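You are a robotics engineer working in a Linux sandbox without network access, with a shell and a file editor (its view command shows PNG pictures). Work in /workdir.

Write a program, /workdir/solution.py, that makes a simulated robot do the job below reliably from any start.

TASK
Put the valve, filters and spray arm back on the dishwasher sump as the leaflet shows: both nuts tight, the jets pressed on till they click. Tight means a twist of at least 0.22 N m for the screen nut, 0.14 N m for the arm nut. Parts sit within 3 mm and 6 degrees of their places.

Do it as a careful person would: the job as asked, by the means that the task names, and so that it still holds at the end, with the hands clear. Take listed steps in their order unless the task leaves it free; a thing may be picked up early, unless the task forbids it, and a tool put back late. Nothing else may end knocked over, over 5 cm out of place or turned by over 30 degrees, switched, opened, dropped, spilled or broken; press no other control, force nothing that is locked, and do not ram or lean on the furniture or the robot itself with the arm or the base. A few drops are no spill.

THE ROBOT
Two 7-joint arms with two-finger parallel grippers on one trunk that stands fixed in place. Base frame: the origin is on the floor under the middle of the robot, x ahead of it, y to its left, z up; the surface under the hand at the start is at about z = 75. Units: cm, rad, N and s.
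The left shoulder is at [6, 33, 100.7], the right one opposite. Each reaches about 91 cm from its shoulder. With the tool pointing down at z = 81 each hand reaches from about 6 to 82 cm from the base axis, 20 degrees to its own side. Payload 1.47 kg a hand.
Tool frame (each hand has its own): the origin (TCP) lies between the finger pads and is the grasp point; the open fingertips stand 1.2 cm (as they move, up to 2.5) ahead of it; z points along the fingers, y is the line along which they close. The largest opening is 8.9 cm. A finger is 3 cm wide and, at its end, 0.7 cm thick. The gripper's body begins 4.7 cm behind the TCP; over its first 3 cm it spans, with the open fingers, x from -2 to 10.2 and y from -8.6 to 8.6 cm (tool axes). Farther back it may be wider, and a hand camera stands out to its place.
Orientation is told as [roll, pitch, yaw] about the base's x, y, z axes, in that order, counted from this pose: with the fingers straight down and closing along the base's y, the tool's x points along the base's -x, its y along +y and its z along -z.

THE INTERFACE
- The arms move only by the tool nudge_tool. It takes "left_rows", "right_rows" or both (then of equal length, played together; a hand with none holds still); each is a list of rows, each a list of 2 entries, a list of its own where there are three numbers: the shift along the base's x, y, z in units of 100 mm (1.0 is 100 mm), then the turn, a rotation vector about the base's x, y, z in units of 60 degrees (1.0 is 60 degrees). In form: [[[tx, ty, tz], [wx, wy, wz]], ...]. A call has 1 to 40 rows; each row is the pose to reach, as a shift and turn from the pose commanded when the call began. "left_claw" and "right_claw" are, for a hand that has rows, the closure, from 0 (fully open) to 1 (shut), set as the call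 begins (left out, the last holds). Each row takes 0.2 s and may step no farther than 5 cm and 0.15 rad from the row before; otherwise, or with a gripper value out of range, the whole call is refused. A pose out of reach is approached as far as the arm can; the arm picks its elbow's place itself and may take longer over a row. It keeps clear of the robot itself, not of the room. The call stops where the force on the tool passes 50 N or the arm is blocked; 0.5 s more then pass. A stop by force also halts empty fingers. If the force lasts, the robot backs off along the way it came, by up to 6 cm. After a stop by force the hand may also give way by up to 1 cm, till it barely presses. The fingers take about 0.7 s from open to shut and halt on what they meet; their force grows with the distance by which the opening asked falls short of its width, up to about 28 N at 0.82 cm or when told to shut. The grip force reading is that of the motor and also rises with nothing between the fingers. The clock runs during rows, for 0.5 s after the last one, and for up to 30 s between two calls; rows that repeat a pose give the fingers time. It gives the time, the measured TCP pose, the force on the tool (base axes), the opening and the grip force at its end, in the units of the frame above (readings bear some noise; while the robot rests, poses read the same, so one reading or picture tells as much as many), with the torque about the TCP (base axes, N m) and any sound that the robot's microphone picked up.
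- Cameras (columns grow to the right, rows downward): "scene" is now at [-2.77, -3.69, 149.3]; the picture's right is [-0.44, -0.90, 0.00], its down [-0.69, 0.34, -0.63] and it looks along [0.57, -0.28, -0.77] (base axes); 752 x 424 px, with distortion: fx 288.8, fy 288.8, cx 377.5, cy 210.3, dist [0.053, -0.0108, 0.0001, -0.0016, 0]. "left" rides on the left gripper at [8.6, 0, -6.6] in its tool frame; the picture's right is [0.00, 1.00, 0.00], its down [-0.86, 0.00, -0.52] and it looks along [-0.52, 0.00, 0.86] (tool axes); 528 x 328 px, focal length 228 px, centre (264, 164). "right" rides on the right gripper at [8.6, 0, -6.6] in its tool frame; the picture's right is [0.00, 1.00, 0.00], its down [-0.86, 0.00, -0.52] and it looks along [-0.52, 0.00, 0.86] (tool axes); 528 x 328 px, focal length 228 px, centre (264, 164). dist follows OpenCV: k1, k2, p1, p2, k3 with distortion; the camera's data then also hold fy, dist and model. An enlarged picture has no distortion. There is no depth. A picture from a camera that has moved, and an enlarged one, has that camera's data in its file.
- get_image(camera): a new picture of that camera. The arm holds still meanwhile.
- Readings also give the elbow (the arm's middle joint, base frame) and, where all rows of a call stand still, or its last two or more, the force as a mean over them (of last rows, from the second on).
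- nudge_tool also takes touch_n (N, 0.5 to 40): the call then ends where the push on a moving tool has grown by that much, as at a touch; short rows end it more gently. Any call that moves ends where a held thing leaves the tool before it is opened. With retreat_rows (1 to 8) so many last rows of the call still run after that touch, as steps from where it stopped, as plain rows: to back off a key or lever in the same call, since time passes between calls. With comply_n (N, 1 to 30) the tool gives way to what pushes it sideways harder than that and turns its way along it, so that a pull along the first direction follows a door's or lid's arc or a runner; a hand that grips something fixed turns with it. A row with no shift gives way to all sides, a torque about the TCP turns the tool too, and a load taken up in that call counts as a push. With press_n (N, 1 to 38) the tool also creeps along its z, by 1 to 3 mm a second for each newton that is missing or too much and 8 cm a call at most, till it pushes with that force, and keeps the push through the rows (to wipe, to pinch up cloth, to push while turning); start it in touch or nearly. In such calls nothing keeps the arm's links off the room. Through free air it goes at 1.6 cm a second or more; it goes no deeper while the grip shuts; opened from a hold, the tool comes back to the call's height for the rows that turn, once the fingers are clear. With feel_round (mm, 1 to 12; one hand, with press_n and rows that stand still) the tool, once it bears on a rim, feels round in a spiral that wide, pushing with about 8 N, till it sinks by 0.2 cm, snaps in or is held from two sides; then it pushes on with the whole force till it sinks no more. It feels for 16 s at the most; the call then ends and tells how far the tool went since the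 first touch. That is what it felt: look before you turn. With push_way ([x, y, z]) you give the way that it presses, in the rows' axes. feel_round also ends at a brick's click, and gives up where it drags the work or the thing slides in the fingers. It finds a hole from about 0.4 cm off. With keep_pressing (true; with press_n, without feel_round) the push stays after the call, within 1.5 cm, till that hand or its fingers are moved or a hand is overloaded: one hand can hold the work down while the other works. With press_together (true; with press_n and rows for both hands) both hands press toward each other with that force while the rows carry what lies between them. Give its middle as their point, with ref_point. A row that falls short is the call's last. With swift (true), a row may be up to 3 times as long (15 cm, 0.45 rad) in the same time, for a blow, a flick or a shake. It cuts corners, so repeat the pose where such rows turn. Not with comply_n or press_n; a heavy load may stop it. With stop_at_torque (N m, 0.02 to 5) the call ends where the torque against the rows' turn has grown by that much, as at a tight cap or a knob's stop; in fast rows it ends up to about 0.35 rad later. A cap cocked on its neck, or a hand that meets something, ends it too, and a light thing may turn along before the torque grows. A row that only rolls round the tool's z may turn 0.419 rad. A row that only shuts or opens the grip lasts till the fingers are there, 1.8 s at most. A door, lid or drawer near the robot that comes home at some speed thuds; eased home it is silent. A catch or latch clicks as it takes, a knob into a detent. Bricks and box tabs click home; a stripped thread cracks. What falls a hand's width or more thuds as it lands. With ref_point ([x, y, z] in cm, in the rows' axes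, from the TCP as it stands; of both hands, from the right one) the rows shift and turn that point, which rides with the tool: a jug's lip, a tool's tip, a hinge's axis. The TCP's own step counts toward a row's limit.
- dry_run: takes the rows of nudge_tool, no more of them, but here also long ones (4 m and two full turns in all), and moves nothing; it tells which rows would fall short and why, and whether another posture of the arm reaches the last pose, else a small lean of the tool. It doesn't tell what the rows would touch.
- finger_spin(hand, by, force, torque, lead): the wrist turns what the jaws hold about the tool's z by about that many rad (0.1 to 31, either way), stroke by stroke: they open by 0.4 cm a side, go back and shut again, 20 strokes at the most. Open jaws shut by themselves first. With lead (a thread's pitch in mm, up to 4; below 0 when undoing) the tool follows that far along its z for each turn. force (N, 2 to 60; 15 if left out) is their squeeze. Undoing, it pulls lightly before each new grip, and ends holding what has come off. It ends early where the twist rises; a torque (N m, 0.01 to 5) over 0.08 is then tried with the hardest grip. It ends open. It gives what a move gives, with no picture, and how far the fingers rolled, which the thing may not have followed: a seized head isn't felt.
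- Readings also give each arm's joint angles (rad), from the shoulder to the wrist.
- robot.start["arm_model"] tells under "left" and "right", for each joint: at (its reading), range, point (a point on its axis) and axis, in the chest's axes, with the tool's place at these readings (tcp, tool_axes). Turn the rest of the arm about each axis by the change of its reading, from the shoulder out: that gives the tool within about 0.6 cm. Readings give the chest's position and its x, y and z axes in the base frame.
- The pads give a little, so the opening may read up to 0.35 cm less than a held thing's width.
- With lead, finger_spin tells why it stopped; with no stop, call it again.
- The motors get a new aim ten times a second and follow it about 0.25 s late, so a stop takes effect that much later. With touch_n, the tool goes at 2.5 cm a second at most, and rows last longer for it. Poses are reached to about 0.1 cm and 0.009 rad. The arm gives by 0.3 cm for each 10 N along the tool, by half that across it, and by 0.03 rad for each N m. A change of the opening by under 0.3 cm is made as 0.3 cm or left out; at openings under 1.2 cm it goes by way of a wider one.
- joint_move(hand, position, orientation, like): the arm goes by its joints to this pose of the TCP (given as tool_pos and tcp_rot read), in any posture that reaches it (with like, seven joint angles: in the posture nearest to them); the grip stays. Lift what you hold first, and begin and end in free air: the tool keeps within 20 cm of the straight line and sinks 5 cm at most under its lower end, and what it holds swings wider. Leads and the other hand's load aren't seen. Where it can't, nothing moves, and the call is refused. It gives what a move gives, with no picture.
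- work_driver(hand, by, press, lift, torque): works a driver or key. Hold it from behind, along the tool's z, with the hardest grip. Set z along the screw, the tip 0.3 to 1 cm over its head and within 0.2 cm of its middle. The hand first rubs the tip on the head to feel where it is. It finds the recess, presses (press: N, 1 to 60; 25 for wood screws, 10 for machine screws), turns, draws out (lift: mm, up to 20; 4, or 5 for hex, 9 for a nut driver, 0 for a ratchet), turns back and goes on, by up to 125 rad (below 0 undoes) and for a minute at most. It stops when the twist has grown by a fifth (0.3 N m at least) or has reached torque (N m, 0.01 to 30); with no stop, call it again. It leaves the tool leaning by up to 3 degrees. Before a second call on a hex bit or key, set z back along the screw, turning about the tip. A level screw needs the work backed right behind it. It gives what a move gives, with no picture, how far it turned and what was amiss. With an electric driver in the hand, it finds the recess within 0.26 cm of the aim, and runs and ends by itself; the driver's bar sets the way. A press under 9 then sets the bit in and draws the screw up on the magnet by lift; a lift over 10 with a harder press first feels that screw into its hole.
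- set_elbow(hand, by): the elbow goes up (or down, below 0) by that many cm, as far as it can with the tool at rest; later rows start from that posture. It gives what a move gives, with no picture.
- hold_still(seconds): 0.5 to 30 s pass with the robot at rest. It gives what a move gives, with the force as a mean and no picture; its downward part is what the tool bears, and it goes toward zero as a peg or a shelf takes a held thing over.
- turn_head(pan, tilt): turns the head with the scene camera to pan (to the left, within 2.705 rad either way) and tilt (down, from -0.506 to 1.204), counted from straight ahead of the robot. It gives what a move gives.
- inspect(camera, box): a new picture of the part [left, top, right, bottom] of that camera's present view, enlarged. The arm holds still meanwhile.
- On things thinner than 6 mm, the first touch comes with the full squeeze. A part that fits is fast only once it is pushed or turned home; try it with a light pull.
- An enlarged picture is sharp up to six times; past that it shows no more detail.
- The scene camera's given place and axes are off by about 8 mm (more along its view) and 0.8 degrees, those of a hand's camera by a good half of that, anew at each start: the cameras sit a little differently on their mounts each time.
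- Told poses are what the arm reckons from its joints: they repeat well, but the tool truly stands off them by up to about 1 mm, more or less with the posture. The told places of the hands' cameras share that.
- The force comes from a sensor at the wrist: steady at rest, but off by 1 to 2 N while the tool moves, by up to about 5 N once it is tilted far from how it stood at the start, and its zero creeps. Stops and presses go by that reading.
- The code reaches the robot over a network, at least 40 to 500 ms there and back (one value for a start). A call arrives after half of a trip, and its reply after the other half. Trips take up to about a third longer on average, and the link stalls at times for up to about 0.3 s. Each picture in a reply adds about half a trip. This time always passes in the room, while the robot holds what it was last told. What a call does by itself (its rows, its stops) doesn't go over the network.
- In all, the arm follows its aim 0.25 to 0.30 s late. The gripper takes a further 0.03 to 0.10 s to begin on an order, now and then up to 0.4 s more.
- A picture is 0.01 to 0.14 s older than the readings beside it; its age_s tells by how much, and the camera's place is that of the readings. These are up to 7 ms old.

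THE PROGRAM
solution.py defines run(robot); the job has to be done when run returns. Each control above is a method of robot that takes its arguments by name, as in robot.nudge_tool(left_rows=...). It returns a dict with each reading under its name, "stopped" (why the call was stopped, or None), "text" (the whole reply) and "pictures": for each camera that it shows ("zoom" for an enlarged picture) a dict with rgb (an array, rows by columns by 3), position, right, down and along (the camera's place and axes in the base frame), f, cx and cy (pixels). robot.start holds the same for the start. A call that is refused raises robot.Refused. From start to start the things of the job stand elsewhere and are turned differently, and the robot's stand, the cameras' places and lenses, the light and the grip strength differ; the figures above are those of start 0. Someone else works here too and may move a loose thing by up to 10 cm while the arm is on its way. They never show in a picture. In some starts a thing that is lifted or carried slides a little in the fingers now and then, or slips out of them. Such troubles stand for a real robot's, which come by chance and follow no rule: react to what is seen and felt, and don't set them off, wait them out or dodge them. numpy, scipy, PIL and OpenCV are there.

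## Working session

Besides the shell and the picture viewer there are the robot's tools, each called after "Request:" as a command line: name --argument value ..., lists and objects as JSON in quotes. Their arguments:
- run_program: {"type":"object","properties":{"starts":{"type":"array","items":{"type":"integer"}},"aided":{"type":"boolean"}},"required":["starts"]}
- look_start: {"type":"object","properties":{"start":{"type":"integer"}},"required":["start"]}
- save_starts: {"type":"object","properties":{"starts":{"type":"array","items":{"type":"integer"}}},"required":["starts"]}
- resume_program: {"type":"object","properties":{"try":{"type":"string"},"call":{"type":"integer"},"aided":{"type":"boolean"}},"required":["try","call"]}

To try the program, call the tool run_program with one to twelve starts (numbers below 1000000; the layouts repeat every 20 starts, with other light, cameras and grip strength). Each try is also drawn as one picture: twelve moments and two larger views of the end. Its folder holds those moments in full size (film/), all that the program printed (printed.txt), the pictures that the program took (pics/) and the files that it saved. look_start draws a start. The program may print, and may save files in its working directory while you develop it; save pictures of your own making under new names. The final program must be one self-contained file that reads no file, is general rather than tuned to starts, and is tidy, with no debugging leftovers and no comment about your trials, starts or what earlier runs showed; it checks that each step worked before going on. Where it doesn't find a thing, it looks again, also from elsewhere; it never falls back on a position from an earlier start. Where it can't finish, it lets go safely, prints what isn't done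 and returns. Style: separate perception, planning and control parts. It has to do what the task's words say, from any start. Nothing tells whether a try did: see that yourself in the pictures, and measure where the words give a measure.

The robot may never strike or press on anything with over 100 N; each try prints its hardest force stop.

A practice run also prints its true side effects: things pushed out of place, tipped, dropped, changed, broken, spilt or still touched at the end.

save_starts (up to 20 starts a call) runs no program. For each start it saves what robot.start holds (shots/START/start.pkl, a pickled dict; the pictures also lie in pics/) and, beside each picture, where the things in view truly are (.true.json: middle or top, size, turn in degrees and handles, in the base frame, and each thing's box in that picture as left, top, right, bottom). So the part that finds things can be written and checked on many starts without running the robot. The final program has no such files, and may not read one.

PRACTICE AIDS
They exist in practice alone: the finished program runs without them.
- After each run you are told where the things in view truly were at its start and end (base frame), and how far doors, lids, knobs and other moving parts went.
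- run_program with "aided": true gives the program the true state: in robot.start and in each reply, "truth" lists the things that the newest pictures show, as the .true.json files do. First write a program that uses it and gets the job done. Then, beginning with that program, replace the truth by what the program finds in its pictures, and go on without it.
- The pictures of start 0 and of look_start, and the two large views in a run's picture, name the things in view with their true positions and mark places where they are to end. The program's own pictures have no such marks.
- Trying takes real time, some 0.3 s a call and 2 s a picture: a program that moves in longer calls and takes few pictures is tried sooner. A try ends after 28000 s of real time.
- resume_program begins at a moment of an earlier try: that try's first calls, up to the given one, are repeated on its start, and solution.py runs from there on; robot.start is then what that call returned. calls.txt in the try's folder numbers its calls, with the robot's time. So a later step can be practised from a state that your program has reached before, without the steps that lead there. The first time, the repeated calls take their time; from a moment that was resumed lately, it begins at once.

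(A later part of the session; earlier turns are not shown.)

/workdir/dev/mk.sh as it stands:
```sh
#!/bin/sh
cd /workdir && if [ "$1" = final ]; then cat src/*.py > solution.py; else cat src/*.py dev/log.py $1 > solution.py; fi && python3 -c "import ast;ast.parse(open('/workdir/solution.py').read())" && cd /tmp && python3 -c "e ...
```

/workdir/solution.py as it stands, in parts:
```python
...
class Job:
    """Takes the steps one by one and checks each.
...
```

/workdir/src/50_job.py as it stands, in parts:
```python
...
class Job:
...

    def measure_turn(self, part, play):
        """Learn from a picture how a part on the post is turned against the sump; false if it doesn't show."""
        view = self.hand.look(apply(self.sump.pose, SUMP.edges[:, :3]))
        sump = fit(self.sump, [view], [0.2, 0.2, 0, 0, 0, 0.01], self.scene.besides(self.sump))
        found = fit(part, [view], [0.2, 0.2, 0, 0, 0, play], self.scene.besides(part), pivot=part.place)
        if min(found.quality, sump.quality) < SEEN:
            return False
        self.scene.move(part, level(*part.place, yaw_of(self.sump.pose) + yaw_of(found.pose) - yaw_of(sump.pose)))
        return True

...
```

Request:
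run_program --starts '[111]'

```text
start 111: the program ran to its end; ended at 988 s after 432 calls; force stops 0; side effects: none; picture: runs/043_start111/film.png
truly, at the start (base frame, cm): check valve middle [34.7, -10.0, 76.3], turned -178.0 degrees; filter screen middle [94.1, -24.2, 75.9], turned -21.0 degrees; fine filter middle [48.9, -40.4, 77.8], turned 176.0 degrees; coarse filter middle [35.8, -30.2, 78.0], turned 2.0 degrees; thrust ring middle [39.7, -16.6, 75.4], turned 21.0 degrees; spray arm middle [64.3, -11.5, 76.1], turned 176.0 degrees; thrust ring middle [43.0, -22.8, 75.4], turned 103.0 degrees; screen nut middle [33.0, -47.4, 75.9], turned -175.0 degrees; arm nut middle [29.6, -25.4, 76.0], turned -178.0 degrees; spray jet middle [57.6, -41.6, 75.7], turned -4.0 degrees; spray jet middle [51.7, -25.0, 75.7], turned -177.0 degrees; dishwasher leaflet middle [63.9, -57.7, 88.3], turned 173.0 degrees; dishwasher sump middle [67.0, -27.2, 81.4], turned -180.0 degrees
truly, at the end (base frame, cm): check valve middle [75.0, -21.7, 79.9], turned -176.0 degrees; filter screen middle [67.1, -25.0, 82.1], turned -180.0 degrees; fine filter middle [60.9, -24.9, 79.4], turned 176.0 degrees; coarse filter middle [60.9, -24.9, 80.2], turned 0.0 degrees; thrust ring middle [69.5, -25.0, 86.1], turned -160.0 degrees; spray arm middle [69.4, -25.0, 85.2], turned 1.0 degrees; thrust ring middle [69.6, -25.0, 83.7], turned 104.0 degrees; arm nut middle [69.5, -24.9, 87.7], turned -175.0 degrees; spray jet middle [82.2, -24.8, 86.5], turned -95.0 degrees; spray jet middle [56.6, -25.1, 86.5], turned 107.0 degrees; dishwasher sump middle [67.0, -27.1, 81.4], turned -180.0 degrees; dishwasher leaflet middle [63.9, -57.7, 88.3], turned 173.0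 degrees
Done.
```

Request:
run_program --starts '[112,113,114,115,116,117,118,119,120,128]'

```text
start 112: the program ran to its end; ended at 985 s after 426 calls; force stops 0; side effects: none; picture: runs/044_start112/film.png
truly, at the start (base frame, cm): check valve middle [50.4, -27.0, 76.3], turned -96.0 degrees; filter screen middle [93.3, -28.1, 75.9], turned 76.0 degrees; fine filter middle [41.7, -16.7, 77.8], turned -74.0 degrees; coarse filter middle [40.9, -45.3, 78.0], turned 73.0 degrees; thrust ring middle [31.7, -24.8, 75.4], turned -90.0 degrees; spray arm middle [66.3, -12.3, 76.1], turned 177.0 degrees; thrust ring middle [33.1, -15.1, 75.4], turned 162.0 degrees; screen nut middle [45.6, -33.2, 75.9], turned -151.0 degrees; arm nut middle [37.8, -27.4, 76.0], turned -5.0 degrees; spray jet middle [36.6, -35.7, 75.7], turned 133.0 degrees; spray jet middle [51.9, -21.5, 75.7], turned -34.0 degrees; dishwasher sump middle [67.0, -27.2, 81.4], turned -180.0 degrees
truly, at the end (base frame, cm): check valve middle [75.0, -21.9, 79.9], turned -80.0 degrees; filter screen middle [67.0, -25.0, 82.1], turned 180.0 degrees; fine filter middle [60.8, -25.0, 79.4], turned -76.0 degrees; coarse filter middle [60.8, -25.0, 80.2], turned 0.0 degrees; spray arm middle [69.5, -25.0, 85.2], turned 0.0 degrees; thrust ring middle [69.5, -25.0, 86.1], turned -17.0 degrees; screen nut middle [69.5, -25.0, 82.4], turned -144.0 degrees; arm nut middle [69.5, -25.0, 87.7], turned 2.0 degrees; spray jet middle [56.6, -25.0, 86.4], turned -137.0 degrees; spray jet middle [82.3, -25.0, 86.5], turned 84.0 degrees; dishwasher sump middle [67.0, -27.2, 81.4], turned 180.0 degrees; dishwasher leaflet middle [74.8, -52.3, 88.3], turned 179.0 degrees
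Done.

start 113: the program ran to its end; ended at 1051 s after 459 calls; force stops 0; side effects: none; picture: runs/044_start113/film.png
truly, at the start (base frame, cm): check valve middle [32.9, -20.7, 76.3], turned 82.0 degrees; filter screen middle [90.8, -26.3, 75.9], turned -84.0 degrees; fine filter middle [49.8, -37.5, 77.8], turned 173.0 degrees; coarse filter middle [41.4, -17.0, 78.0], turned 37.0 degrees; thrust ring middle [49.1, -30.2, 75.4], turned -10.0 degrees; spray arm middle [66.5, -10.8, 76.1], turned 178.0 degrees; thrust ring middle [42.0, -9.0, 75.4], turned 117.0 degrees; screen nut middle [39.6, -26.1, 75.9], turned -150.0 degrees; arm nut middle [36.0, -47.3, 76.0], turned 46.0 degrees; spray jet middle [50.4, -21.0, 75.7], turned 97.0 degrees; spray jet middle [40.5, -36.0, 75.7], turned 73.0 degrees; dishwasher leaflet middle [70.7, -57.4, 88.3], turned 177.0 degrees; dishwasher sump middle [67.0, -27.2, 81.4], turned -180.0 degrees
truly, at the end (base frame, cm): filter screen middle [67.1, -25.0, 82.1], turned 180.0 degrees; fine filter middle [60.9, -25.0, 79.4], turned 172.0 degrees; coarse filter middle [60.9, -25.0, 80.2], turned 3.0 degrees; thrust ring middle [69.5, -25.0, 83.7], turned 9.0 degrees; spray arm middle [69.5, -25.0, 85.2], turned 1.0 degrees; thrust ring middle [69.5, -25.0, 86.1], turned -64.0 degrees; screen nut middle [69.5, -25.0, 82.4], turned -122.0 degrees; arm nut middle [69.5, -25.0, 87.7], turned 50.0 degrees; spray jet middle [56.6, -25.1, 86.5], turned 158.0 degrees; spray jet middle [82.3, -24.9, 86.5], turned -17.0 degrees; dishwasher sump middle [67.0, -27.1, 81.4], turned -180.0 degrees; dishwasher leaflet middle [70.7, -57.4, 88.3], turned 177.0 degrees
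screen: the screen isn't where it was
Done.

start 114: the program ran to its end; ended at 1145 s after 408 calls; force stops 0; side effects: none; picture: runs/044_start114/film.png
truly, at the start (base frame, cm): check valve middle [41.5, -26.4, 76.3], turned -139.0 degrees; filter screen middle [93.4, -30.8, 75.9], turned -86.0 degrees; fine filter middle [35.3, -56.2, 77.8], turned 20.0 degrees; coarse filter middle [38.8, -45.4, 78.0], turned -24.0 degrees; thrust ring middle [32.3, -31.7, 75.4], turned -119.0 degrees; spray arm middle [68.4, -22.0, 76.1], turned 177.0 degrees; thrust ring middle [40.9, -19.5, 75.4], turned 149.0 degrees; screen nut middle [44.1, -38.0, 75.9], turned 176.0 degrees; arm nut middle [48.8, -24.0, 76.0], turned 78.0 degrees; spray jet middle [38.0, -38.4, 75.7], turned 96.0 degrees; spray jet middle [38.3, -30.9, 75.7], turned 64.0 degrees; dishwasher leaflet middle [65.1, -59.6, 88.3], turned 179.0 degrees; dishwasher sump middle [67.0, -37.2, 81.4], turned -180.0 degrees
truly, at the end (base frame, cm): check valve middle [75.0, -31.8, 79.9], turned -141.0 degrees; filter screen middle [67.0, -35.0, 82.1], turned -180.0 degrees; fine filter middle [60.9, -35.0, 79.4], turned -23.0 degrees; coarse filter middle [60.9, -35.0, 80.2], turned 2.0 degrees; spray arm middle [69.5, -35.0, 85.2], turned 1.0 degrees; thrust ring middle [69.5, -35.0, 86.1], turned -31.0 degrees; screen nut middle [69.5, -35.0, 82.4], turned 174.0 degrees; arm nut middle [69.5, -35.0, 87.7], turned 78.0 degrees; spray jet middle [82.3, -34.8, 86.5], turned 6.0 degrees; spray jet middle [56.7, -35.3, 86.4], turned 155.0 degrees; dishwasher sump middle [67.0, -37.1, 81.4], turned 180.0 degrees; dishwasher leaflet middle [65.1, -59.6, 88.3], turned 179.0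 degrees
Done.

start 115: the program ran to its end; ended at 1077 s after 455 calls; force stops 0; side effects: none; picture: runs/044_start115/film.png
truly, at the start (base frame, cm): check valve middle [30.0, -43.9, 76.3], turned -52.0 degrees; filter screen middle [87.0, -35.8, 75.9], turned 105.0 degrees; fine filter middle [40.6, -49.0, 77.8], turned 172.0 degrees; coarse filter middle [36.2, -40.8, 78.0], turned 106.0 degrees; thrust ring middle [31.1, -29.5, 75.4], turned -92.0 degrees; spray arm middle [59.8, -21.0, 76.1], turned 179.0 degrees; thrust ring middle [26.7, -37.1, 75.4], turned -124.0 degrees; screen nut middle [33.8, -60.5, 75.9], turned 142.0 degrees; arm nut middle [36.9, -29.4, 76.0], turned 99.0 degrees; spray jet middle [35.0, -24.3, 75.7], turned 178.0 degrees; spray jet middle [45.5, -40.6, 75.7], turned -37.0 degrees; dishwasher sump middle [62.0, -37.2, 81.4], turned -180.0 degrees; dishwasher leaflet middle [69.5, -62.5, 88.3], turned 177.0 degrees
truly, at the end (base frame, cm): filter screen middle [60.3, -36.3, 82.1], turned -177.0 degrees; fine filter middle [54.2, -36.7, 79.4], turned 173.0 degrees; coarse filter middle [54.2, -36.6, 80.2], turned -176.0 degrees; spray arm middle [62.8, -36.2, 85.2], turned 4.0 degrees; thrust ring middle [62.8, -36.2, 86.1], turned -32.0 degrees; screen nut middle [62.8, -36.2, 82.4], turned 125.0 degrees; arm nut middle [62.8, -36.2, 87.7], turned 99.0 degrees; spray jet middle [50.0, -37.0, 86.5], turned -90.0 degrees; spray jet middle [75.6, -35.4, 86.5], turned 11.0 degrees; dishwasher sump middle [60.5, -38.5, 81.4], turned -177.0 degrees; dishwasher leaflet middle [69.5, -62.5, 88.3], turned 177.0 degrees
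screen nut: the screen nut isn't screwed home
Done.

start 116: the program ran to its end; ended at 1104 s after 467 calls; force stops 0; side effects: none; picture: runs/044_start116/film.png
truly, at the start (base frame, cm): check valve middle [43.1, -11.0, 76.3], turned 99.0 degrees; filter screen middle [93.0, -30.5, 75.9], turned -66.0 degrees; fine filter middle [49.9, -33.2, 77.8], turned 166.0 degrees; coarse filter middle [53.1, -40.8, 78.0], turned 2.0 degrees; thrust ring middle [48.7, -11.4, 75.4], turned 127.0 degrees; spray arm middle [69.4, -11.3, 76.1], turned 178.0 degrees; thrust ring middle [30.1, -10.0, 75.4], turned -151.0 degrees; screen nut middle [44.8, -24.6, 75.9], turned 29.0 degrees; arm nut middle [36.5, -28.7, 76.0], turned -41.0 degrees; spray jet middle [28.6, -25.1, 75.7], turned -63.0 degrees; spray jet middle [38.1, -35.5, 75.7], turned 169.0 degrees; dishwasher leaflet middle [65.8, -58.3, 88.3], turned 175.0 degrees
truly, at the end (base frame, cm): check valve middle [75.0, -22.0, 79.9], turned 103.0 degrees; filter screen middle [67.0, -25.1, 82.1], turned 180.0 degrees; fine filter middle [49.9, -33.2, 77.8], turned 166.0 degrees; coarse filter middle [53.1, -40.8, 78.0], turned 2.0 degrees; thrust ring middle [48.7, -11.4, 75.4], turned 127.0 degrees; spray arm middle [69.4, -11.3, 76.1], turned 178.0 degrees; thrust ring middle [30.1, -10.0, 75.4], turned -151.0 degrees; screen nut middle [69.5, -25.1, 82.4], turned 14.0 degrees; arm nut middle [36.5, -28.7, 76.0], turned -41.0 degrees; spray jet middle [28.6, -25.1, 75.7], turned -63.0 degrees; spray jet middle [38.1, -35.5, 75.7], turned 169.0 degrees; dishwasher sump middle [67.0, -27.2, 81.4], turned 180.0 degrees; dishwasher leaflet middle [65.8, -58.3, 88.3], turned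 175.0 degrees
screen nut: the screen nut isn't screwed home
screen nut: the screen nut isn't screwed home
screen nut: the screen nut isn't screwed home
screen nut: the screen nut isn't screwed home
screen nut: the screen nut isn't screwed home
screen nut: the screen nut isn't screwed home
screen nut: the screen nut isn't screwed home
screen nut: the screen nut isn't screwed home
Not done: screen nut, fine filter, coarse filter, lower ring, spray arm, upper ring, arm nut, first jet, second jet, last check

start 117: the program ran to its end; ended at 1083 s after 430 calls; force stops 0; side effects: none; picture: runs/044_start117/film.png
truly, at the start (base frame, cm): check valve middle [34.1, -12.2, 76.3], turned -56.0 degrees; filter screen middle [91.7, -23.1, 75.9], turned 77.0 degrees; fine filter middle [59.6, -41.3, 77.8], turned -93.0 degrees; coarse filter middle [36.7, -19.7, 78.0], turned 32.0 degrees; thrust ring middle [46.4, -35.4, 75.4], turned -158.0 degrees; spray arm middle [65.6, -11.2, 76.1], turned 173.0 degrees; thrust ring middle [44.8, -15.1, 75.4], turned -74.0 degrees; screen nut middle [44.1, -49.9, 75.9], turned 131.0 degrees; arm nut middle [36.6, -40.7, 76.0], turned -121.0 degrees; spray jet middle [30.9, -7.4, 75.7], turned -62.0 degrees; spray jet middle [40.2, -10.1, 75.7], turned -75.0 degrees; dishwasher sump middle [67.0, -27.2, 81.4], turned -180.0 degrees; dishwasher leaflet middle [70.9, -56.6, 88.3], turned -180.0 degrees
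truly, at the end (base frame, cm): check valve middle [75.0, -21.8, 79.9], turned -54.0 degrees; filter screen middle [67.1, -25.0, 82.1], turned -180.0 degrees; fine filter middle [60.8, -25.1, 79.4], turned -93.0 degrees; coarse filter middle [60.9, -25.1, 80.2], turned 0.0 degrees; thrust ring middle [69.6, -25.0, 83.7], turned -158.0 degrees; spray arm middle [69.5, -25.0, 85.2], turned 1.0 degrees; thrust ring middle [69.5, -25.0, 86.1], turned 108.0 degrees; screen nut middle [69.5, -25.0, 82.4], turned 115.0 degrees; arm nut middle [69.5, -25.0, 87.7], turned -116.0 degrees; spray jet middle [56.6, -25.2, 86.4], turned 28.0 degrees; spray jet middle [82.3, -24.8, 86.5], turned -164.0 degrees; dishwasher sump middle [67.0, -27.1, 81.4], turned -180.0 degrees; dishwasher leaflet middle [70.9, -56.6, 88.3], turned -180.0 degrees
spray arm: the spray arm isn't where it was
Done.

start 118: the program ran to its end; ended at 964 s after 392 calls; force stops 0; side effects: none; picture: runs/044_start118/film.png
truly, at the start (base frame, cm): check valve middle [28.0, -19.9, 76.3], turned -82.0 degrees; filter screen middle [87.7, -31.2, 75.9], turned 97.0 degrees; fine filter middle [42.0, -56.9, 77.8], turned 78.0 degrees; coarse filter middle [29.4, -30.4, 78.0], turned 169.0 degrees; thrust ring middle [27.1, -14.2, 75.4], turned 45.0 degrees; spray arm middle [63.2, -15.9, 76.1], turned 5.0 degrees; thrust ring middle [28.4, -44.5, 75.4], turned -145.0 degrees; screen nut middle [40.6, -39.2, 75.9], turned 130.0 degrees; arm nut middle [36.4, -11.7, 76.0], turned 138.0 degrees; spray jet middle [40.1, -27.4, 75.7], turned -88.0 degrees; spray jet middle [42.1, -20.1, 75.7], turned 157.0 degrees; dishwasher sump middle [62.0, -32.2, 81.4], turned -180.0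 degrees
truly, at the end (base frame, cm): check valve middle [70.0, -26.8, 79.9], turned -77.0 degrees; filter screen middle [62.1, -30.0, 82.1], turned 180.0 degrees; fine filter middle [55.9, -30.0, 79.4], turned 34.0 degrees; coarse filter middle [55.9, -29.9, 80.2], turned 179.0 degrees; thrust ring middle [64.5, -30.0, 86.1], turned -133.0 degrees; spray arm middle [64.4, -30.0, 85.2], turned 179.0 degrees; screen nut middle [64.5, -30.0, 82.4], turned 127.0 degrees; arm nut middle [64.5, -30.0, 87.7], turned 139.0 degrees; spray jet middle [51.6, -29.9, 86.5], turned -28.0 degrees; spray jet middle [77.2, -30.1, 86.5], turned 67.0 degrees; dishwasher sump middle [62.0, -32.2, 81.4], turned 180.0 degrees; dishwasher leaflet middle [72.4, -61.5, 88.3], turned 170.0 degrees
Done.

start 119: the program ran to its end; ended at 1040 s after 419 calls; force stops 0; side effects: none; picture: runs/044_start119/film.png
truly, at the start (base frame, cm): check valve middle [25.7, -14.6, 76.3], turned 28.0 degrees; filter screen middle [87.7, -26.4, 75.9], turned -87.0 degrees; fine filter middle [33.6, -47.7, 77.8], turned -149.0 degrees; coarse filter middle [27.1, -36.5, 78.0], turned 40.0 degrees; thrust ring middle [42.3, -15.4, 75.4], turned 99.0 degrees; spray arm middle [63.7, -15.0, 76.1], turned 178.0 degrees; thrust ring middle [37.9, -22.9, 75.4], turned -124.0 degrees; screen nut middle [43.3, -39.3, 75.9], turned 6.0 degrees; arm nut middle [35.6, -35.9, 76.0], turned -168.0 degrees; spray jet middle [47.0, -21.4, 75.7], turned 21.0 degrees; spray jet middle [27.5, -20.8, 75.7], turned -179.0 degrees; dishwasher sump middle [62.0, -32.2, 81.4], turned -180.0 degrees
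truly, at the end (base frame, cm): filter screen middle [62.0, -29.9, 82.1], turned -180.0 degrees; fine filter middle [55.8, -30.0, 79.4], turned -149.0 degrees; coarse filter middle [55.8, -29.9, 80.2], turned 0.0 degrees; thrust ring middle [64.5, -29.9, 86.1], turned -80.0 degrees; spray arm middle [64.5, -29.9, 85.2], turned 0.0 degrees; thrust ring middle [64.6, -29.9, 83.7], turned -125.0 degrees; screen nut middle [64.5, -29.9, 82.4], turned 8.0 degrees; arm nut middle [64.5, -29.9, 87.7], turned -159.0 degrees; spray jet middle [77.3, -29.9, 86.5], turned -70.0 degrees; spray jet middle [51.7, -30.0, 86.5], turned -89.0 degrees; dishwasher sump middle [62.0, -32.1, 81.4], turned -180.0 degrees; dishwasher leaflet middle [69.7, -61.7, 88.3], turned -161.0 degrees
valve: the valve isn't where it was
Done.

start 120: the program ran to its end; ended at 1027 s after 398 calls; force stops 0; side effects: none; picture: runs/044_start120/film.png
truly, at the start (base frame, cm): check valve middle [48.3, -29.0, 76.3], turned 135.0 degrees; filter screen middle [94.4, -35.2, 75.9], turned -24.0 degrees; fine filter middle [45.3, -44.7, 77.8], turned -165.0 degrees; coarse filter middle [31.4, -31.6, 78.0], turned -145.0 degrees; thrust ring middle [34.0, -45.8, 75.4], turned -93.0 degrees; spray arm middle [59.7, -20.3, 76.1], turned -178.0 degrees; thrust ring middle [40.1, -20.0, 75.4], turned -177.0 degrees; screen nut middle [39.9, -27.4, 75.9], turned -119.0 degrees; arm nut middle [42.2, -35.6, 76.0], turned 104.0 degrees; spray jet middle [63.8, -49.5, 75.7], turned 20.0 degrees; spray jet middle [32.3, -50.5, 75.7], turned -150.0 degrees; dishwasher leaflet middle [58.9, -65.2, 88.3], turned 179.0 degrees; dishwasher sump middle [67.0, -37.2, 81.4], turned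 -180.0 degrees
truly, at the end (base frame, cm): check valve middle [75.0, -31.9, 79.9], turned 135.0 degrees; filter screen middle [67.0, -35.0, 82.1], turned 180.0 degrees; fine filter middle [60.9, -35.0, 79.4], turned -165.0 degrees; coarse filter middle [60.9, -35.0, 80.2], turned 180.0 degrees; thrust ring middle [69.6, -35.1, 83.7], turned -106.0 degrees; spray arm middle [69.5, -35.0, 85.2], turned 0.0 degrees; thrust ring middle [69.5, -35.0, 86.1], turned 2.0 degrees; screen nut middle [69.5, -35.0, 82.4], turned -126.0 degrees; arm nut middle [69.5, -35.0, 87.7], turned 143.0 degrees; spray jet middle [82.3, -35.1, 86.5], turned -71.0 degrees; spray jet middle [56.7, -35.0, 86.5], turned -60.0 degrees; dishwasher sump middle [67.0, -37.2, 81.4], turned 180.0 degrees; dishwasher leaflet middle [58.9, -65.2, 88.3], turned 179.0 degrees
Done.

start 128: the program ran to its end; ended at 955 s after 434 calls; force stops 0; side effects: none; picture: runs/044_start128/film.png
truly, at the start (base frame, cm): check valve middle [39.8, -26.0, 76.3], turned -10.0 degrees; filter screen middle [88.5, -33.3, 75.9], turned 35.0 degrees; fine filter middle [35.2, -51.2, 77.8], turned 75.0 degrees; coarse filter middle [43.6, -35.7, 78.0], turned 110.0 degrees; thrust ring middle [25.7, -16.6, 75.4], turned 99.0 degrees; spray arm middle [60.7, -16.6, 76.1], turned 176.0 degrees; thrust ring middle [37.6, -18.5, 75.4], turned -108.0 degrees; screen nut middle [30.7, -23.4, 75.9], turned 180.0 degrees; arm nut middle [28.8, -32.1, 76.0], turned -167.0 degrees; spray jet middle [36.2, -34.2, 75.7], turned -97.0 degrees; spray jet middle [36.8, -42.3, 75.7], turned 49.0 degrees; dishwasher leaflet middle [63.1, -61.0, 88.3], turned 166.0 degrees; dishwasher sump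 middle [62.0, -32.2, 81.4], turned -180.0 degrees
truly, at the end (base frame, cm): check valve middle [70.0, -26.8, 79.9], turned -11.0 degrees; filter screen middle [62.1, -29.9, 82.1], turned -180.0 degrees; fine filter middle [55.9, -30.0, 79.4], turned 60.0 degrees; coarse filter middle [55.9, -29.9, 80.2], turned 180.0 degrees; thrust ring middle [64.5, -29.9, 86.1], turned -80.0 degrees; spray arm middle [64.5, -29.9, 85.2], turned 0.0 degrees; thrust ring middle [64.6, -29.9, 83.7], turned -105.0 degrees; screen nut middle [64.5, -29.9, 82.4], turned 172.0 degrees; arm nut middle [64.5, -29.9, 87.7], turned -162.0 degrees; spray jet middle [77.3, -29.9, 86.5], turned 172.0 degrees; spray jet middle [51.7, -30.0, 86.4], turned 139.0 degrees; dishwasher sump middle [62.0, -32.1, 81.4], turned -180.0 degrees; dishwasher leaflet middle [63.1, -61.0, 88.3], turned 166.0 degrees
Done.
```

```bash
cd /workdir; for s in 115 116; do echo == $s; grep -n "finger_spin" runs/044_start$s/calls.txt | head -16 | cut -d: -f2 | sed 's/ s finger_spin//' | tr '\n' ';'; echo; n=$(grep finger_spin runs/044_start$s/calls.txt | head -1 | cut -d' ' -f1); awk -v n=$n '$1>=n-16 && $1<=n+22' runs/044_start$s/calls.txt | sed 's/nudge_tool/n/; s/ s / /' | tr '\n' ';'; echo; ls runs/044_start$s/pics | grep png | sed -n 24,50p | sed 's/.png//' | tr '\n' ' '; echo; done; cat runs/044_start116/printed.txt | head -3
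```

```text
== 115
132 326.4;134 366.1;173 477.4;175 494.4;330 789.3;332 809.8;334 847.9;336 860.7;
116 273.4 n;117 275.0 n;118 277.0 n;119 278.1 hold_still;120 278.2 inspect;121 280.0 n;122 283.2 n;123 284.4 n;124 285.4 n;125 287.9 n;126 289.5 n;127 291.1 n;128 294.3 n;129 295.5 n;130 296.3 n;131 298.1 n;132 326.4 finger_spin;133 327.2 n;134 366.1 finger_spin;135 367.7 n;136 369.1 n;137 370.1 n;138 374.3 joint_move;139 376.1 n;140 377.2 hold_still;141 377.3 inspect;142 379.5 n;143 384.3 n;144 385.4 hold_still;145 385.5 get_image;146 390.6 n;147 391.7 hold_still;148 391.8 get_image;149 395.1 n;150 396.1 hold_still;151 396.2 get_image;152 399.5 n;153 400.6 hold_still;154 400.7 get_image;
097_zoom 107_zoom 110_zoom 113_zoom 119_zoom 122_zoom 128_zoom 131_zoom 134_zoom 144_zoom 168_zoom 173_right 176_right 179_right 182_right 185_right 189_zoom 214_zoom 217_zoom 222_zoom 225_zoom 228_zoom 236_zoom 239_zoom 244_zoom 248_zoom 251_zoom 
== 116
156 382.9;158 413.9;160 445.2;162 459.6;203 547.8;246 637.9;288 726.2;331 816.5;371 904.2;413 993.5;458 1089.8;
140 328.2 hold_still;141 328.4 inspect;142 330.4 n;143 333.8 n;144 335.3 n;145 336.5 n;146 338.9 n;147 340.9 n;148 342.1 n;149 343.9 n;150 347.3 n;151 348.7 n;152 349.9 n;153 350.9 n;154 352.9 n;155 354.1 n;156 382.9 finger_spin;157 383.9 n;158 413.9 finger_spin;159 414.9 n;160 445.2 finger_spin;161 446.2 n;162 459.6 finger_spin;163 461.4 n;164 463.6 n;165 465.1 n;166 466.5 joint_move;167 468.6 n;168 469.8 hold_still;169 470.1 inspect;170 472.5 n;171 477.9 n;172 479.1 hold_still;173 479.4 get_image;174 484.8 n;175 486.0 hold_still;176 486.3 get_image;177 489.8 n;178 491.0 hold_still;
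104_zoom 114_zoom 119_zoom 123_zoom 128_zoom 131_zoom 135_zoom 144_zoom 168_zoom 201_zoom 205_right 208_right 211_right 215_right 218_right 221_zoom 245_zoom 249_right 252_right 255_right 259_right 262_right 265_zoom 290_zoom 295_right 298_right 301_right 
screen nut: the screen nut isn't screwed home
screen nut: the screen nut isn't screwed home
screen nut: the screen nut isn't screwed home
```

```bash
cd /workdir; cat > dev/m6.py <<'EOF'
import cv2, numpy as np, sys, glob
out=sys.argv[1]; ims=[]
for a in sys.argv[2:]:
    r,n=a.split(':'); f=glob.glob(f'/workdir/runs/{r}/pics/{n}_*.png')[0]
    i=(255*(cv2.resize(cv2.imread(f),(528,328))/255)**.75).astype(np.uint8); cv2.putText(i,a,(5,20),0,.6,(0,255,255),2); ims.append(i)
cv2.imwrite(out,np.vstack([np.hstack(ims[k:k+2]) for k in range(0,len(ims),2)]))
EOF
python3 dev/m6.py pics/m.png 044_start116:168 044_start116:201 044_start116:245 044_start116:290 044_start115:144 044_start115:168; grep -h "screw\|torque\|roll" runs/042_start108/log.txt | cut -c1-330 | head -12
```

```text
[493]      tighten [ 64.47 -29.98  84.49] F [-0.4  0.   0.5] w 7.4 ['fingers rolled: 6.283', 'strokes: 3']
[522]      tighten [ 64.46 -29.98  84.51] F [-0.6 -0.1  0.4] w 7.4 ['fingers rolled: 6.283', 'strokes: 3']
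[551]      tighten [ 64.48 -29.94  84.43] F [-0.3 -0.1  0.4] w 7.4 ['fingers rolled: 6.283', 'strokes: 3']
[573]      tighten [ 64.57 -29.95  84.67] F [-0.3 -0.1  0.1] w 7.36 ['fingers rolled: 0.017', 'strokes: 2', 'stopped: the twist at the wrist rose to the torque asked for']
[884]      tighten [ 64.5  -29.92  89.23] F [-1.   0.2  0.6] w 5.76 ['fingers rolled: 6.283', 'strokes: 4']
[914]      tighten [ 64.56 -29.89  89.23] F [-1.5  0.5  0.6] w 5.8 ['fingers rolled: 6.283', 'strokes: 4']
[952]      tighten [ 64.48 -29.9   89.17] F [-0.8  0.4  0.3] w 5.8 ['fingers rolled: 5.934', 'strokes: 5', 'stopped: the twist at the wrist rose to the torque asked for']
```

View /workdir/pics/m.png

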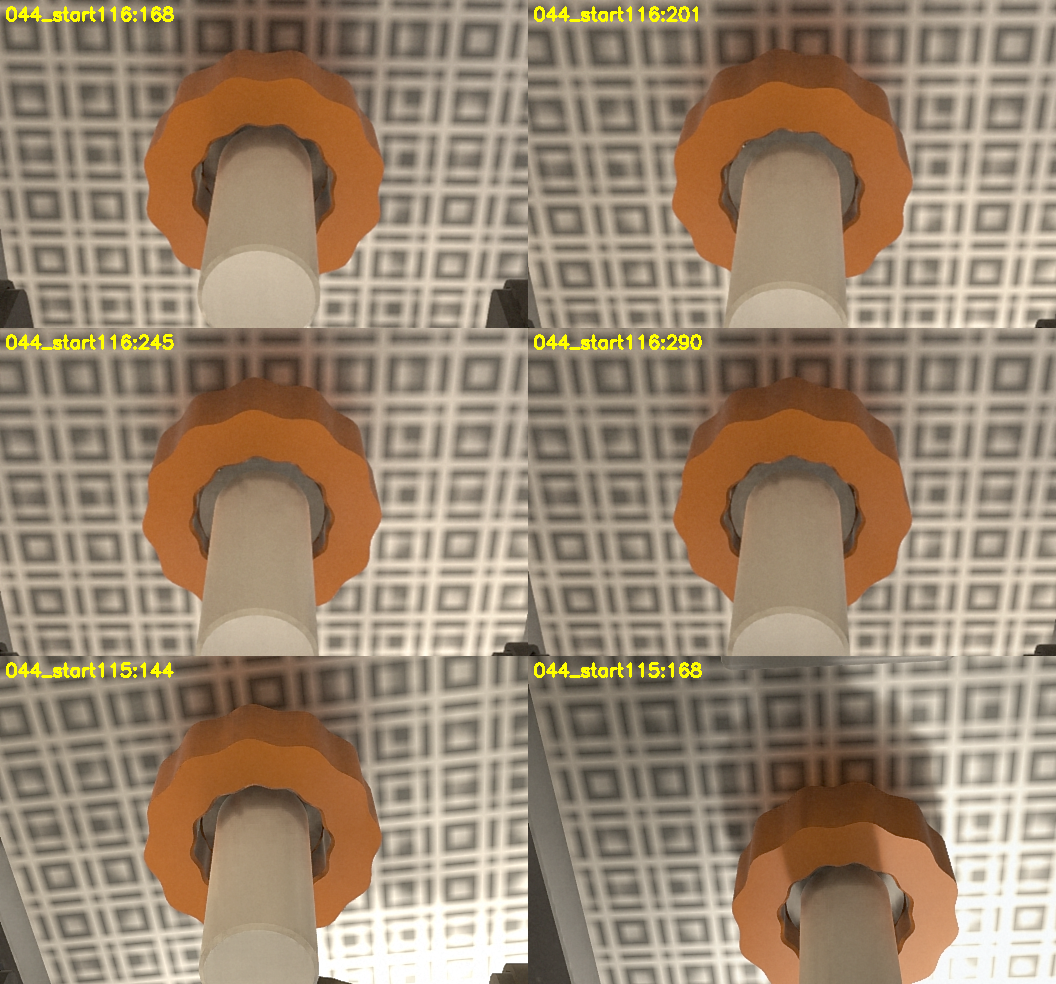

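```bash
cd /workdir; cp solution.py dev/final_043.py; cat > dev/x20.py <<'EOF'

STEPS = STEPS[:3]
Job.finish = lambda self: None
TRIES = 3
EOF
dev/mk.sh dev/x20.py
```

```text
ok
```

Request:
run_program --starts '[115,116]' --aided true

```text
start 115: the program ran to its end; ended at 389 s after 140 calls; force stops 0; side effects: none; picture: runs/045_start115/film.png
truly, at the start (base frame, cm): check valve middle [30.0, -43.9, 76.3], turned -52.0 degrees; filter screen middle [87.0, -35.8, 75.9], turned 105.0 degrees; fine filter middle [40.6, -49.0, 77.8], turned 172.0 degrees; coarse filter middle [36.2, -40.8, 78.0], turned 106.0 degrees; thrust ring middle [31.1, -29.5, 75.4], turned -92.0 degrees; spray arm middle [59.8, -21.0, 76.1], turned 179.0 degrees; thrust ring middle [26.7, -37.1, 75.4], turned -124.0 degrees; screen nut middle [33.8, -60.5, 75.9], turned 142.0 degrees; arm nut middle [36.9, -29.4, 76.0], turned 99.0 degrees; spray jet middle [35.0, -24.3, 75.7], turned 178.0 degrees; spray jet middle [45.5, -40.6, 75.7], turned -37.0 degrees; dishwasher sump middle [62.0, -37.2, 81.4], turned -180.0 degrees; dishwasher leaflet middle [69.5, -62.5, 88.3], turned 177.0 degrees
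truly, at the end (base frame, cm): filter screen middle [62.1, -35.0, 82.1], turned -180.0 degrees; fine filter middle [40.6, -49.0, 77.8], turned 172.0 degrees; coarse filter middle [36.2, -40.8, 78.0], turned 106.0 degrees; thrust ring middle [31.1, -29.5, 75.4], turned -92.0 degrees; spray arm middle [59.8, -21.0, 76.1], turned 179.0 degrees; thrust ring middle [26.7, -37.1, 75.4], turned -124.0 degrees; screen nut middle [64.5, -34.9, 82.4], turned 127.0 degrees; arm nut middle [36.9, -29.4, 76.0], turned 99.0 degrees; spray jet middle [35.0, -24.3, 75.7], turned 178.0 degrees; spray jet middle [45.5, -40.6, 75.7], turned -37.0 degrees; dishwasher sump middle [62.0, -37.1, 81.4], turned -180.0 degrees; dishwasher leaflet middle [69.5, -62.5, 88.3], turned 177.0 degrees
Done.

start 116: the program ran to its end; ended at 797 s after 340 calls; force stops 0; side effects: none; picture: runs/045_start116/film.png
truly, at the start (base frame, cm): check valve middle [43.1, -11.0, 76.3], turned 99.0 degrees; filter screen middle [93.0, -30.5, 75.9], turned -66.0 degrees; fine filter middle [49.9, -33.2, 77.8], turned 166.0 degrees; coarse filter middle [53.1, -40.8, 78.0], turned 2.0 degrees; thrust ring middle [48.7, -11.4, 75.4], turned 127.0 degrees; spray arm middle [69.4, -11.3, 76.1], turned 178.0 degrees; thrust ring middle [30.1, -10.0, 75.4], turned -151.0 degrees; screen nut middle [44.8, -24.6, 75.9], turned 29.0 degrees; arm nut middle [36.5, -28.7, 76.0], turned -41.0 degrees; spray jet middle [28.6, -25.1, 75.7], turned -63.0 degrees; spray jet middle [38.1, -35.5, 75.7], turned 169.0 degrees; dishwasher leaflet middle [65.8, -58.3, 88.3], turned 175.0 degrees
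truly, at the end (base frame, cm): check valve middle [75.0, -21.9, 79.9], turned 103.0 degrees; filter screen middle [66.9, -25.0, 82.1], turned 180.0 degrees; fine filter middle [49.9, -33.2, 77.8], turned 166.0 degrees; coarse filter middle [53.1, -40.8, 78.0], turned 2.0 degrees; thrust ring middle [48.7, -11.4, 75.4], turned 127.0 degrees; spray arm middle [69.4, -11.3, 76.1], turned 178.0 degrees; thrust ring middle [30.1, -10.0, 75.4], turned -151.0 degrees; screen nut middle [69.5, -25.0, 82.4], turned 18.0 degrees; arm nut middle [36.5, -28.7, 76.0], turned -41.0 degrees; spray jet middle [28.6, -25.1, 75.7], turned -63.0 degrees; spray jet middle [38.1, -35.5, 75.7], turned 169.0 degrees; dishwasher sump middle [67.0, -27.2, 81.4], turned 180.0 degrees; dishwasher leaflet middle [65.8, -58.3, 88.3], turned 175.0 degrees
screen: the screen doesn't line up with the sump
screen nut: the screen nut isn't screwed home
screen nut: the screen nut isn't screwed home
screen nut: the screen nut isn't screwed home
Not done: screen nut, last check
```

```bash
cd /workdir; grep "calibrated\|fit" runs/045_start116/log.txt | grep -v take_stock | cut -c1-140 | awk 'NR<=12 || /screen nut/' ; echo; grep "measure_turn\|SETB" runs/045_start116/log.txt | sed 's/measure_turn //; s/ d \[.*\] at//; s/tilt.*//' | cut -c1-70 | head -34; grep -A16 "^.[0-9]*. tighten" runs/045_start116/log.txt | cut -c1-200 | head -19
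```

```text
[87]   calibrated [ 0.34  0.39 -0.71] [ 0.06 -0.19  0.62] [ 69.43 -25.05  75.31]
[87]   calibrated [ 0.32  0.37 -0.71] [ 0.02 -0.13  0.62] [ 69.43 -25.05  75.3 ]
[122]   fit001 pick valve q 0.71 d [-0.03 -0.05  0.  ] at [ 43.01 -11.03  75.  ] yaw 180.0 tilt 0.0
[130]   fit002 pick valve q 0.85 d [ 0.15 -0.03  0.23] at [ 43.16 -11.06  75.23] yaw 180.0 tilt 0.0
[134]   fit003 grip valve q 0.72 d [0.22 0.03 0.3 ] at [ 43.23 -11.    75.3 ] yaw -180.0 tilt 0.2
[141]   fit004 grip valve q 0.71 d [ 0.12  0.14 -0.01] at [ 75.02 -21.91  85.75] yaw 179.6 tilt 0.2
[141]   fit005 grip valve q 0.65 d [-0.21  0.17 -0.28] at [ 75.02 -21.89  85.57] yaw 179.6 tilt 8.2
[141]   fit006 sight sump q 0.65 d [-0.02 -0.02  0.  ] at [ 69.41 -25.07  75.3 ] yaw -0.5 tilt 0.0
[160]   fit007 confirm valve q 0.72 d [ 0.   -0.01  0.2 ] at [ 74.94 -21.93  78.8 ] yaw 179.7 tilt 0.0
[167]   fit008 pick screen q 0.63 d [-0.04 -0.14  0.  ] at [ 91.77 -28.51  75.  ] yaw 113.5 tilt 0.0
[175]   fit009 pick screen q 0.69 d [-0.   -0.02  0.11] at [ 91.77 -28.53  75.11] yaw 113.5 tilt 0.0
[179]   fit010 grip screen q 0.69 d [-0.07  0.03  0.08] at [ 91.7  -28.48  75.08] yaw 113.0 tilt 0.4
[331]   fit046 pick screen nut q 0.62 d [0.07 0.08 0.  ] at [ 44.72 -24.59  75.  ] yaw 13.7 tilt 0.0
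[339]   fit047 pick screen nut q 0.61 d [ 0.13 -0.02  0.26] at [ 44.85 -24.61  75.26] yaw 13.7 tilt 0.0
[343]   fit048 grip screen nut q 0.66 d [0.1  0.07 0.26] at [ 44.83 -24.51  75.26] yaw 13.2 tilt 0.6
[348]   fit049 grip screen nut q 0.71 d [ 0.19 -0.02  0.27] at [ 69.61 -25.11  92.52] yaw 14.4 tilt 0.8
[367]   fit051 grip screen nut q 0.61 d [ 0.15 -0.    0.18] at [ 69.49 -25.01  83.84] yaw 14.7 tilt 5.2
[367]   fit052 grip screen nut q 0.60 d [-0.14 -0.01  0.18] at [ 69.49 -25.01  83.84] yaw 14.7 tilt 5.2
[372]   fit054 grip screen nut q 0.69 d [0.18 0.   0.25] at [ 69.68 -25.06  92.6 ] yaw 14.5 tilt 1.0
[393]   fit056 grip screen nut q 0.63 d [ 0.15 -0.03  0.25] at [ 69.59 -25.07  83.84] yaw 14.7 tilt 5.5
[393]   fit057 grip screen nut q 0.63 d [-0.08 -0.03  0.29] at [ 69.59 -25.07  83.84] yaw 14.7 tilt 5.4
[398]   fit059 grip screen nut q 0.68 d [0.15 0.   0.29] at [ 69.57 -25.04  92.6 ] yaw 14.6 tilt 1.0
[442]   fit061 grip screen nut q 0.64 d [ 0.13 -0.01  0.32] at [ 69.61 -25.11  83.82] yaw 14.4 tilt 4.8
[442]   fit062 grip screen nut q 0.64 d [-0.11 -0.02  0.31] at [ 69.61 -25.12  83.82] yaw 14.4 tilt 4.8
[447]   fit064 grip screen nut q 0.72 d [0.14 0.   0.32] at [ 69.52 -25.01  92.63] yaw 14.7 tilt 1.4
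[467]   fit066 confirm screen nut q 0.63 d [-0.07 -0.02  0.28] at [ 69.39 -25.03  82.35] yaw 14.6 tilt 0.0
[610]   fit067 tighten screen nut q 0.57 d [0.03 0.03 0.27] at [ 69.48 -24.98  81.74] yaw 11.4 tilt 0.0
[703]   fit078 tighten screen nut q 0.58 d [-0.    0.02  0.26] at [ 69.45 -24.99  81.73] yaw 5.3 tilt 0.0
[793]   fit089 tighten screen nut q 0.56 d [ 0.   -0.01  0.26] at [ 69.46 -25.03  81.73] yaw 2.2 tilt 0.0

[210]   fit015 sump q 0.40 [ 69.5  -25.02  75.3 ] yaw -0.5 
[210]   fit016 screen q 0.31 [ 69.39 -25.2   81.15] yaw 89.9 
[230]   fit017 sump q 0.31 [ 69.48 -25.04  75.3 ] yaw -0.3 
[230]   fit018 screen q 0.24 [ 69.22 -25.27  81.15] yaw -1.2 
[237]   fit019 sump q 0.51 [ 69.47 -25.05  75.3 ] yaw -0.5 
[237]   fit020 screen q 0.43 [ 69.25 -25.05  81.15] yaw -0.9 
[249]   fit021 sump q 0.32 [ 69.51 -25.04  75.3 ] yaw -0.4 
[249]   fit022 screen q 0.25 [ 69.25 -25.19  81.15] yaw -2.2 
[252]   fit023 sump q 0.31 [ 69.46 -25.04  75.3 ] yaw -0.5 
[252]   fit024 screen q 0.24 [ 69.22 -25.25  81.15] yaw -0.3 
[260]   fit025 sump q 0.50 [ 69.46 -25.03  75.3 ] yaw -0.5 
[260]   fit026 screen q 0.43 [ 69.27 -25.03  81.15] yaw 0.2 
[271]   fit027 sump q 0.30 [ 69.44 -25.04  75.3 ] yaw -0.4 
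[271]   fit028 screen q 0.25 [ 69.23 -25.26  81.15] yaw -0.3 
[274]   fit029 sump q 0.31 [ 69.44 -25.04  75.3 ] yaw -0.3 
[274]   fit030 screen q 0.25 [ 69.2  -25.24  81.15] yaw -1.4 
[278]   fit031 sump q 0.31 [ 69.45 -25.04  75.3 ] yaw -0.4 
[278]   fit032 screen q 0.25 [ 69.2  -25.24  81.15] yaw -1.4 
[282] !! SETBACK the screen doesn't line up with the sump
[324]   fit044 sump q 0.51 [ 69.46 -25.01  75.3 ] yaw -0.5 
[324]   fit045 screen q 0.44 [ 69.22 -25.02  81.15] yaw -0.6 
[610] !! SETBACK the screen nut isn't screwed home
[703] !! SETBACK the screen nut isn't screwed home
[793] !! SETBACK the screen nut isn't screwed home
[467] tighten screen nut
[480]      close_on -> None [ 69.45 -24.91  84.67] [-0.  0. 90.] F [0.1 0.  0.1] w 5.0
[480]      yield_sideways -> None [ 69.45 -24.91  84.67] [-0.  0. 90.] F [0.1 0.  0.1] w 5.0
[491]      close_on -> None [ 69.49 -25.07  84.73] [  -0.    0. -180.] F [-2.3 -2.   0.5] w 5.0
[494]      yield_sideways -> None [ 69.48 -25.08  84.73] [  -0.    0. -180.] F [ 1.8  1.5 -0.2] w 5.0
[523]      tighten [ 69.43 -25.08  84.43] F [-0.3  0.   0. ] w 7.4 ['fingers rolled: 6.283', 'strokes: 4']
[524]         truth screen nut [ 69.5 -25.   82.6] 30.0 0
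[554]      tighten [ 69.52 -25.05  84.38] F [ 0.1  0.4 -0.2] w 7.4 ['fingers rolled: 6.283', 'strokes: 4']
[585]      tighten [ 69.53 -25.03  84.41] F [-0.3  0.2  0. ] w 7.4 ['fingers rolled: 6.283', 'strokes: 4']
[599]      tighten [ 69.39 -24.99  84.64] F [-0.2  0.1 -0.3] w 7.36 ['fingers rolled: 0.017', 'strokes: 2', 'stopped: the twist at the wrist rose to the torque asked for']
[607]      swing -> True [ 69.42 -25.08  96.25] [  0.  10. 180.] F [0.2 0.1 0.4] w 6.56
[610]   fit067 tighten screen nut q 0.57 d [0.03 0.03 0.27] at [ 69.48 -24.98  81.74] yaw 11.4 tilt 0.0
[610] !! SETBACK the screen nut isn't screwed home
[610] recover
[642]   fit068 follow_sump sump q 0.65 d [-0.01  0.14  0.  ] at [ 69.42 -24.91  75.3 ] yaw -0.4 tilt 0.0
[647]   fit069 follow_sump sump q 0.58 d [0.01 0.01 0.  ] at [ 69.44 -25.04  75.3 ] yaw -0.5 tilt 0.0
[647]   fit070 take_stock spray arm q 0.38 d [-0.    0.06  0.  ] at [ 69.56 -11.21  75.  ] yaw 177.4 tilt 0.0
--
[647] tighten screen nut
```

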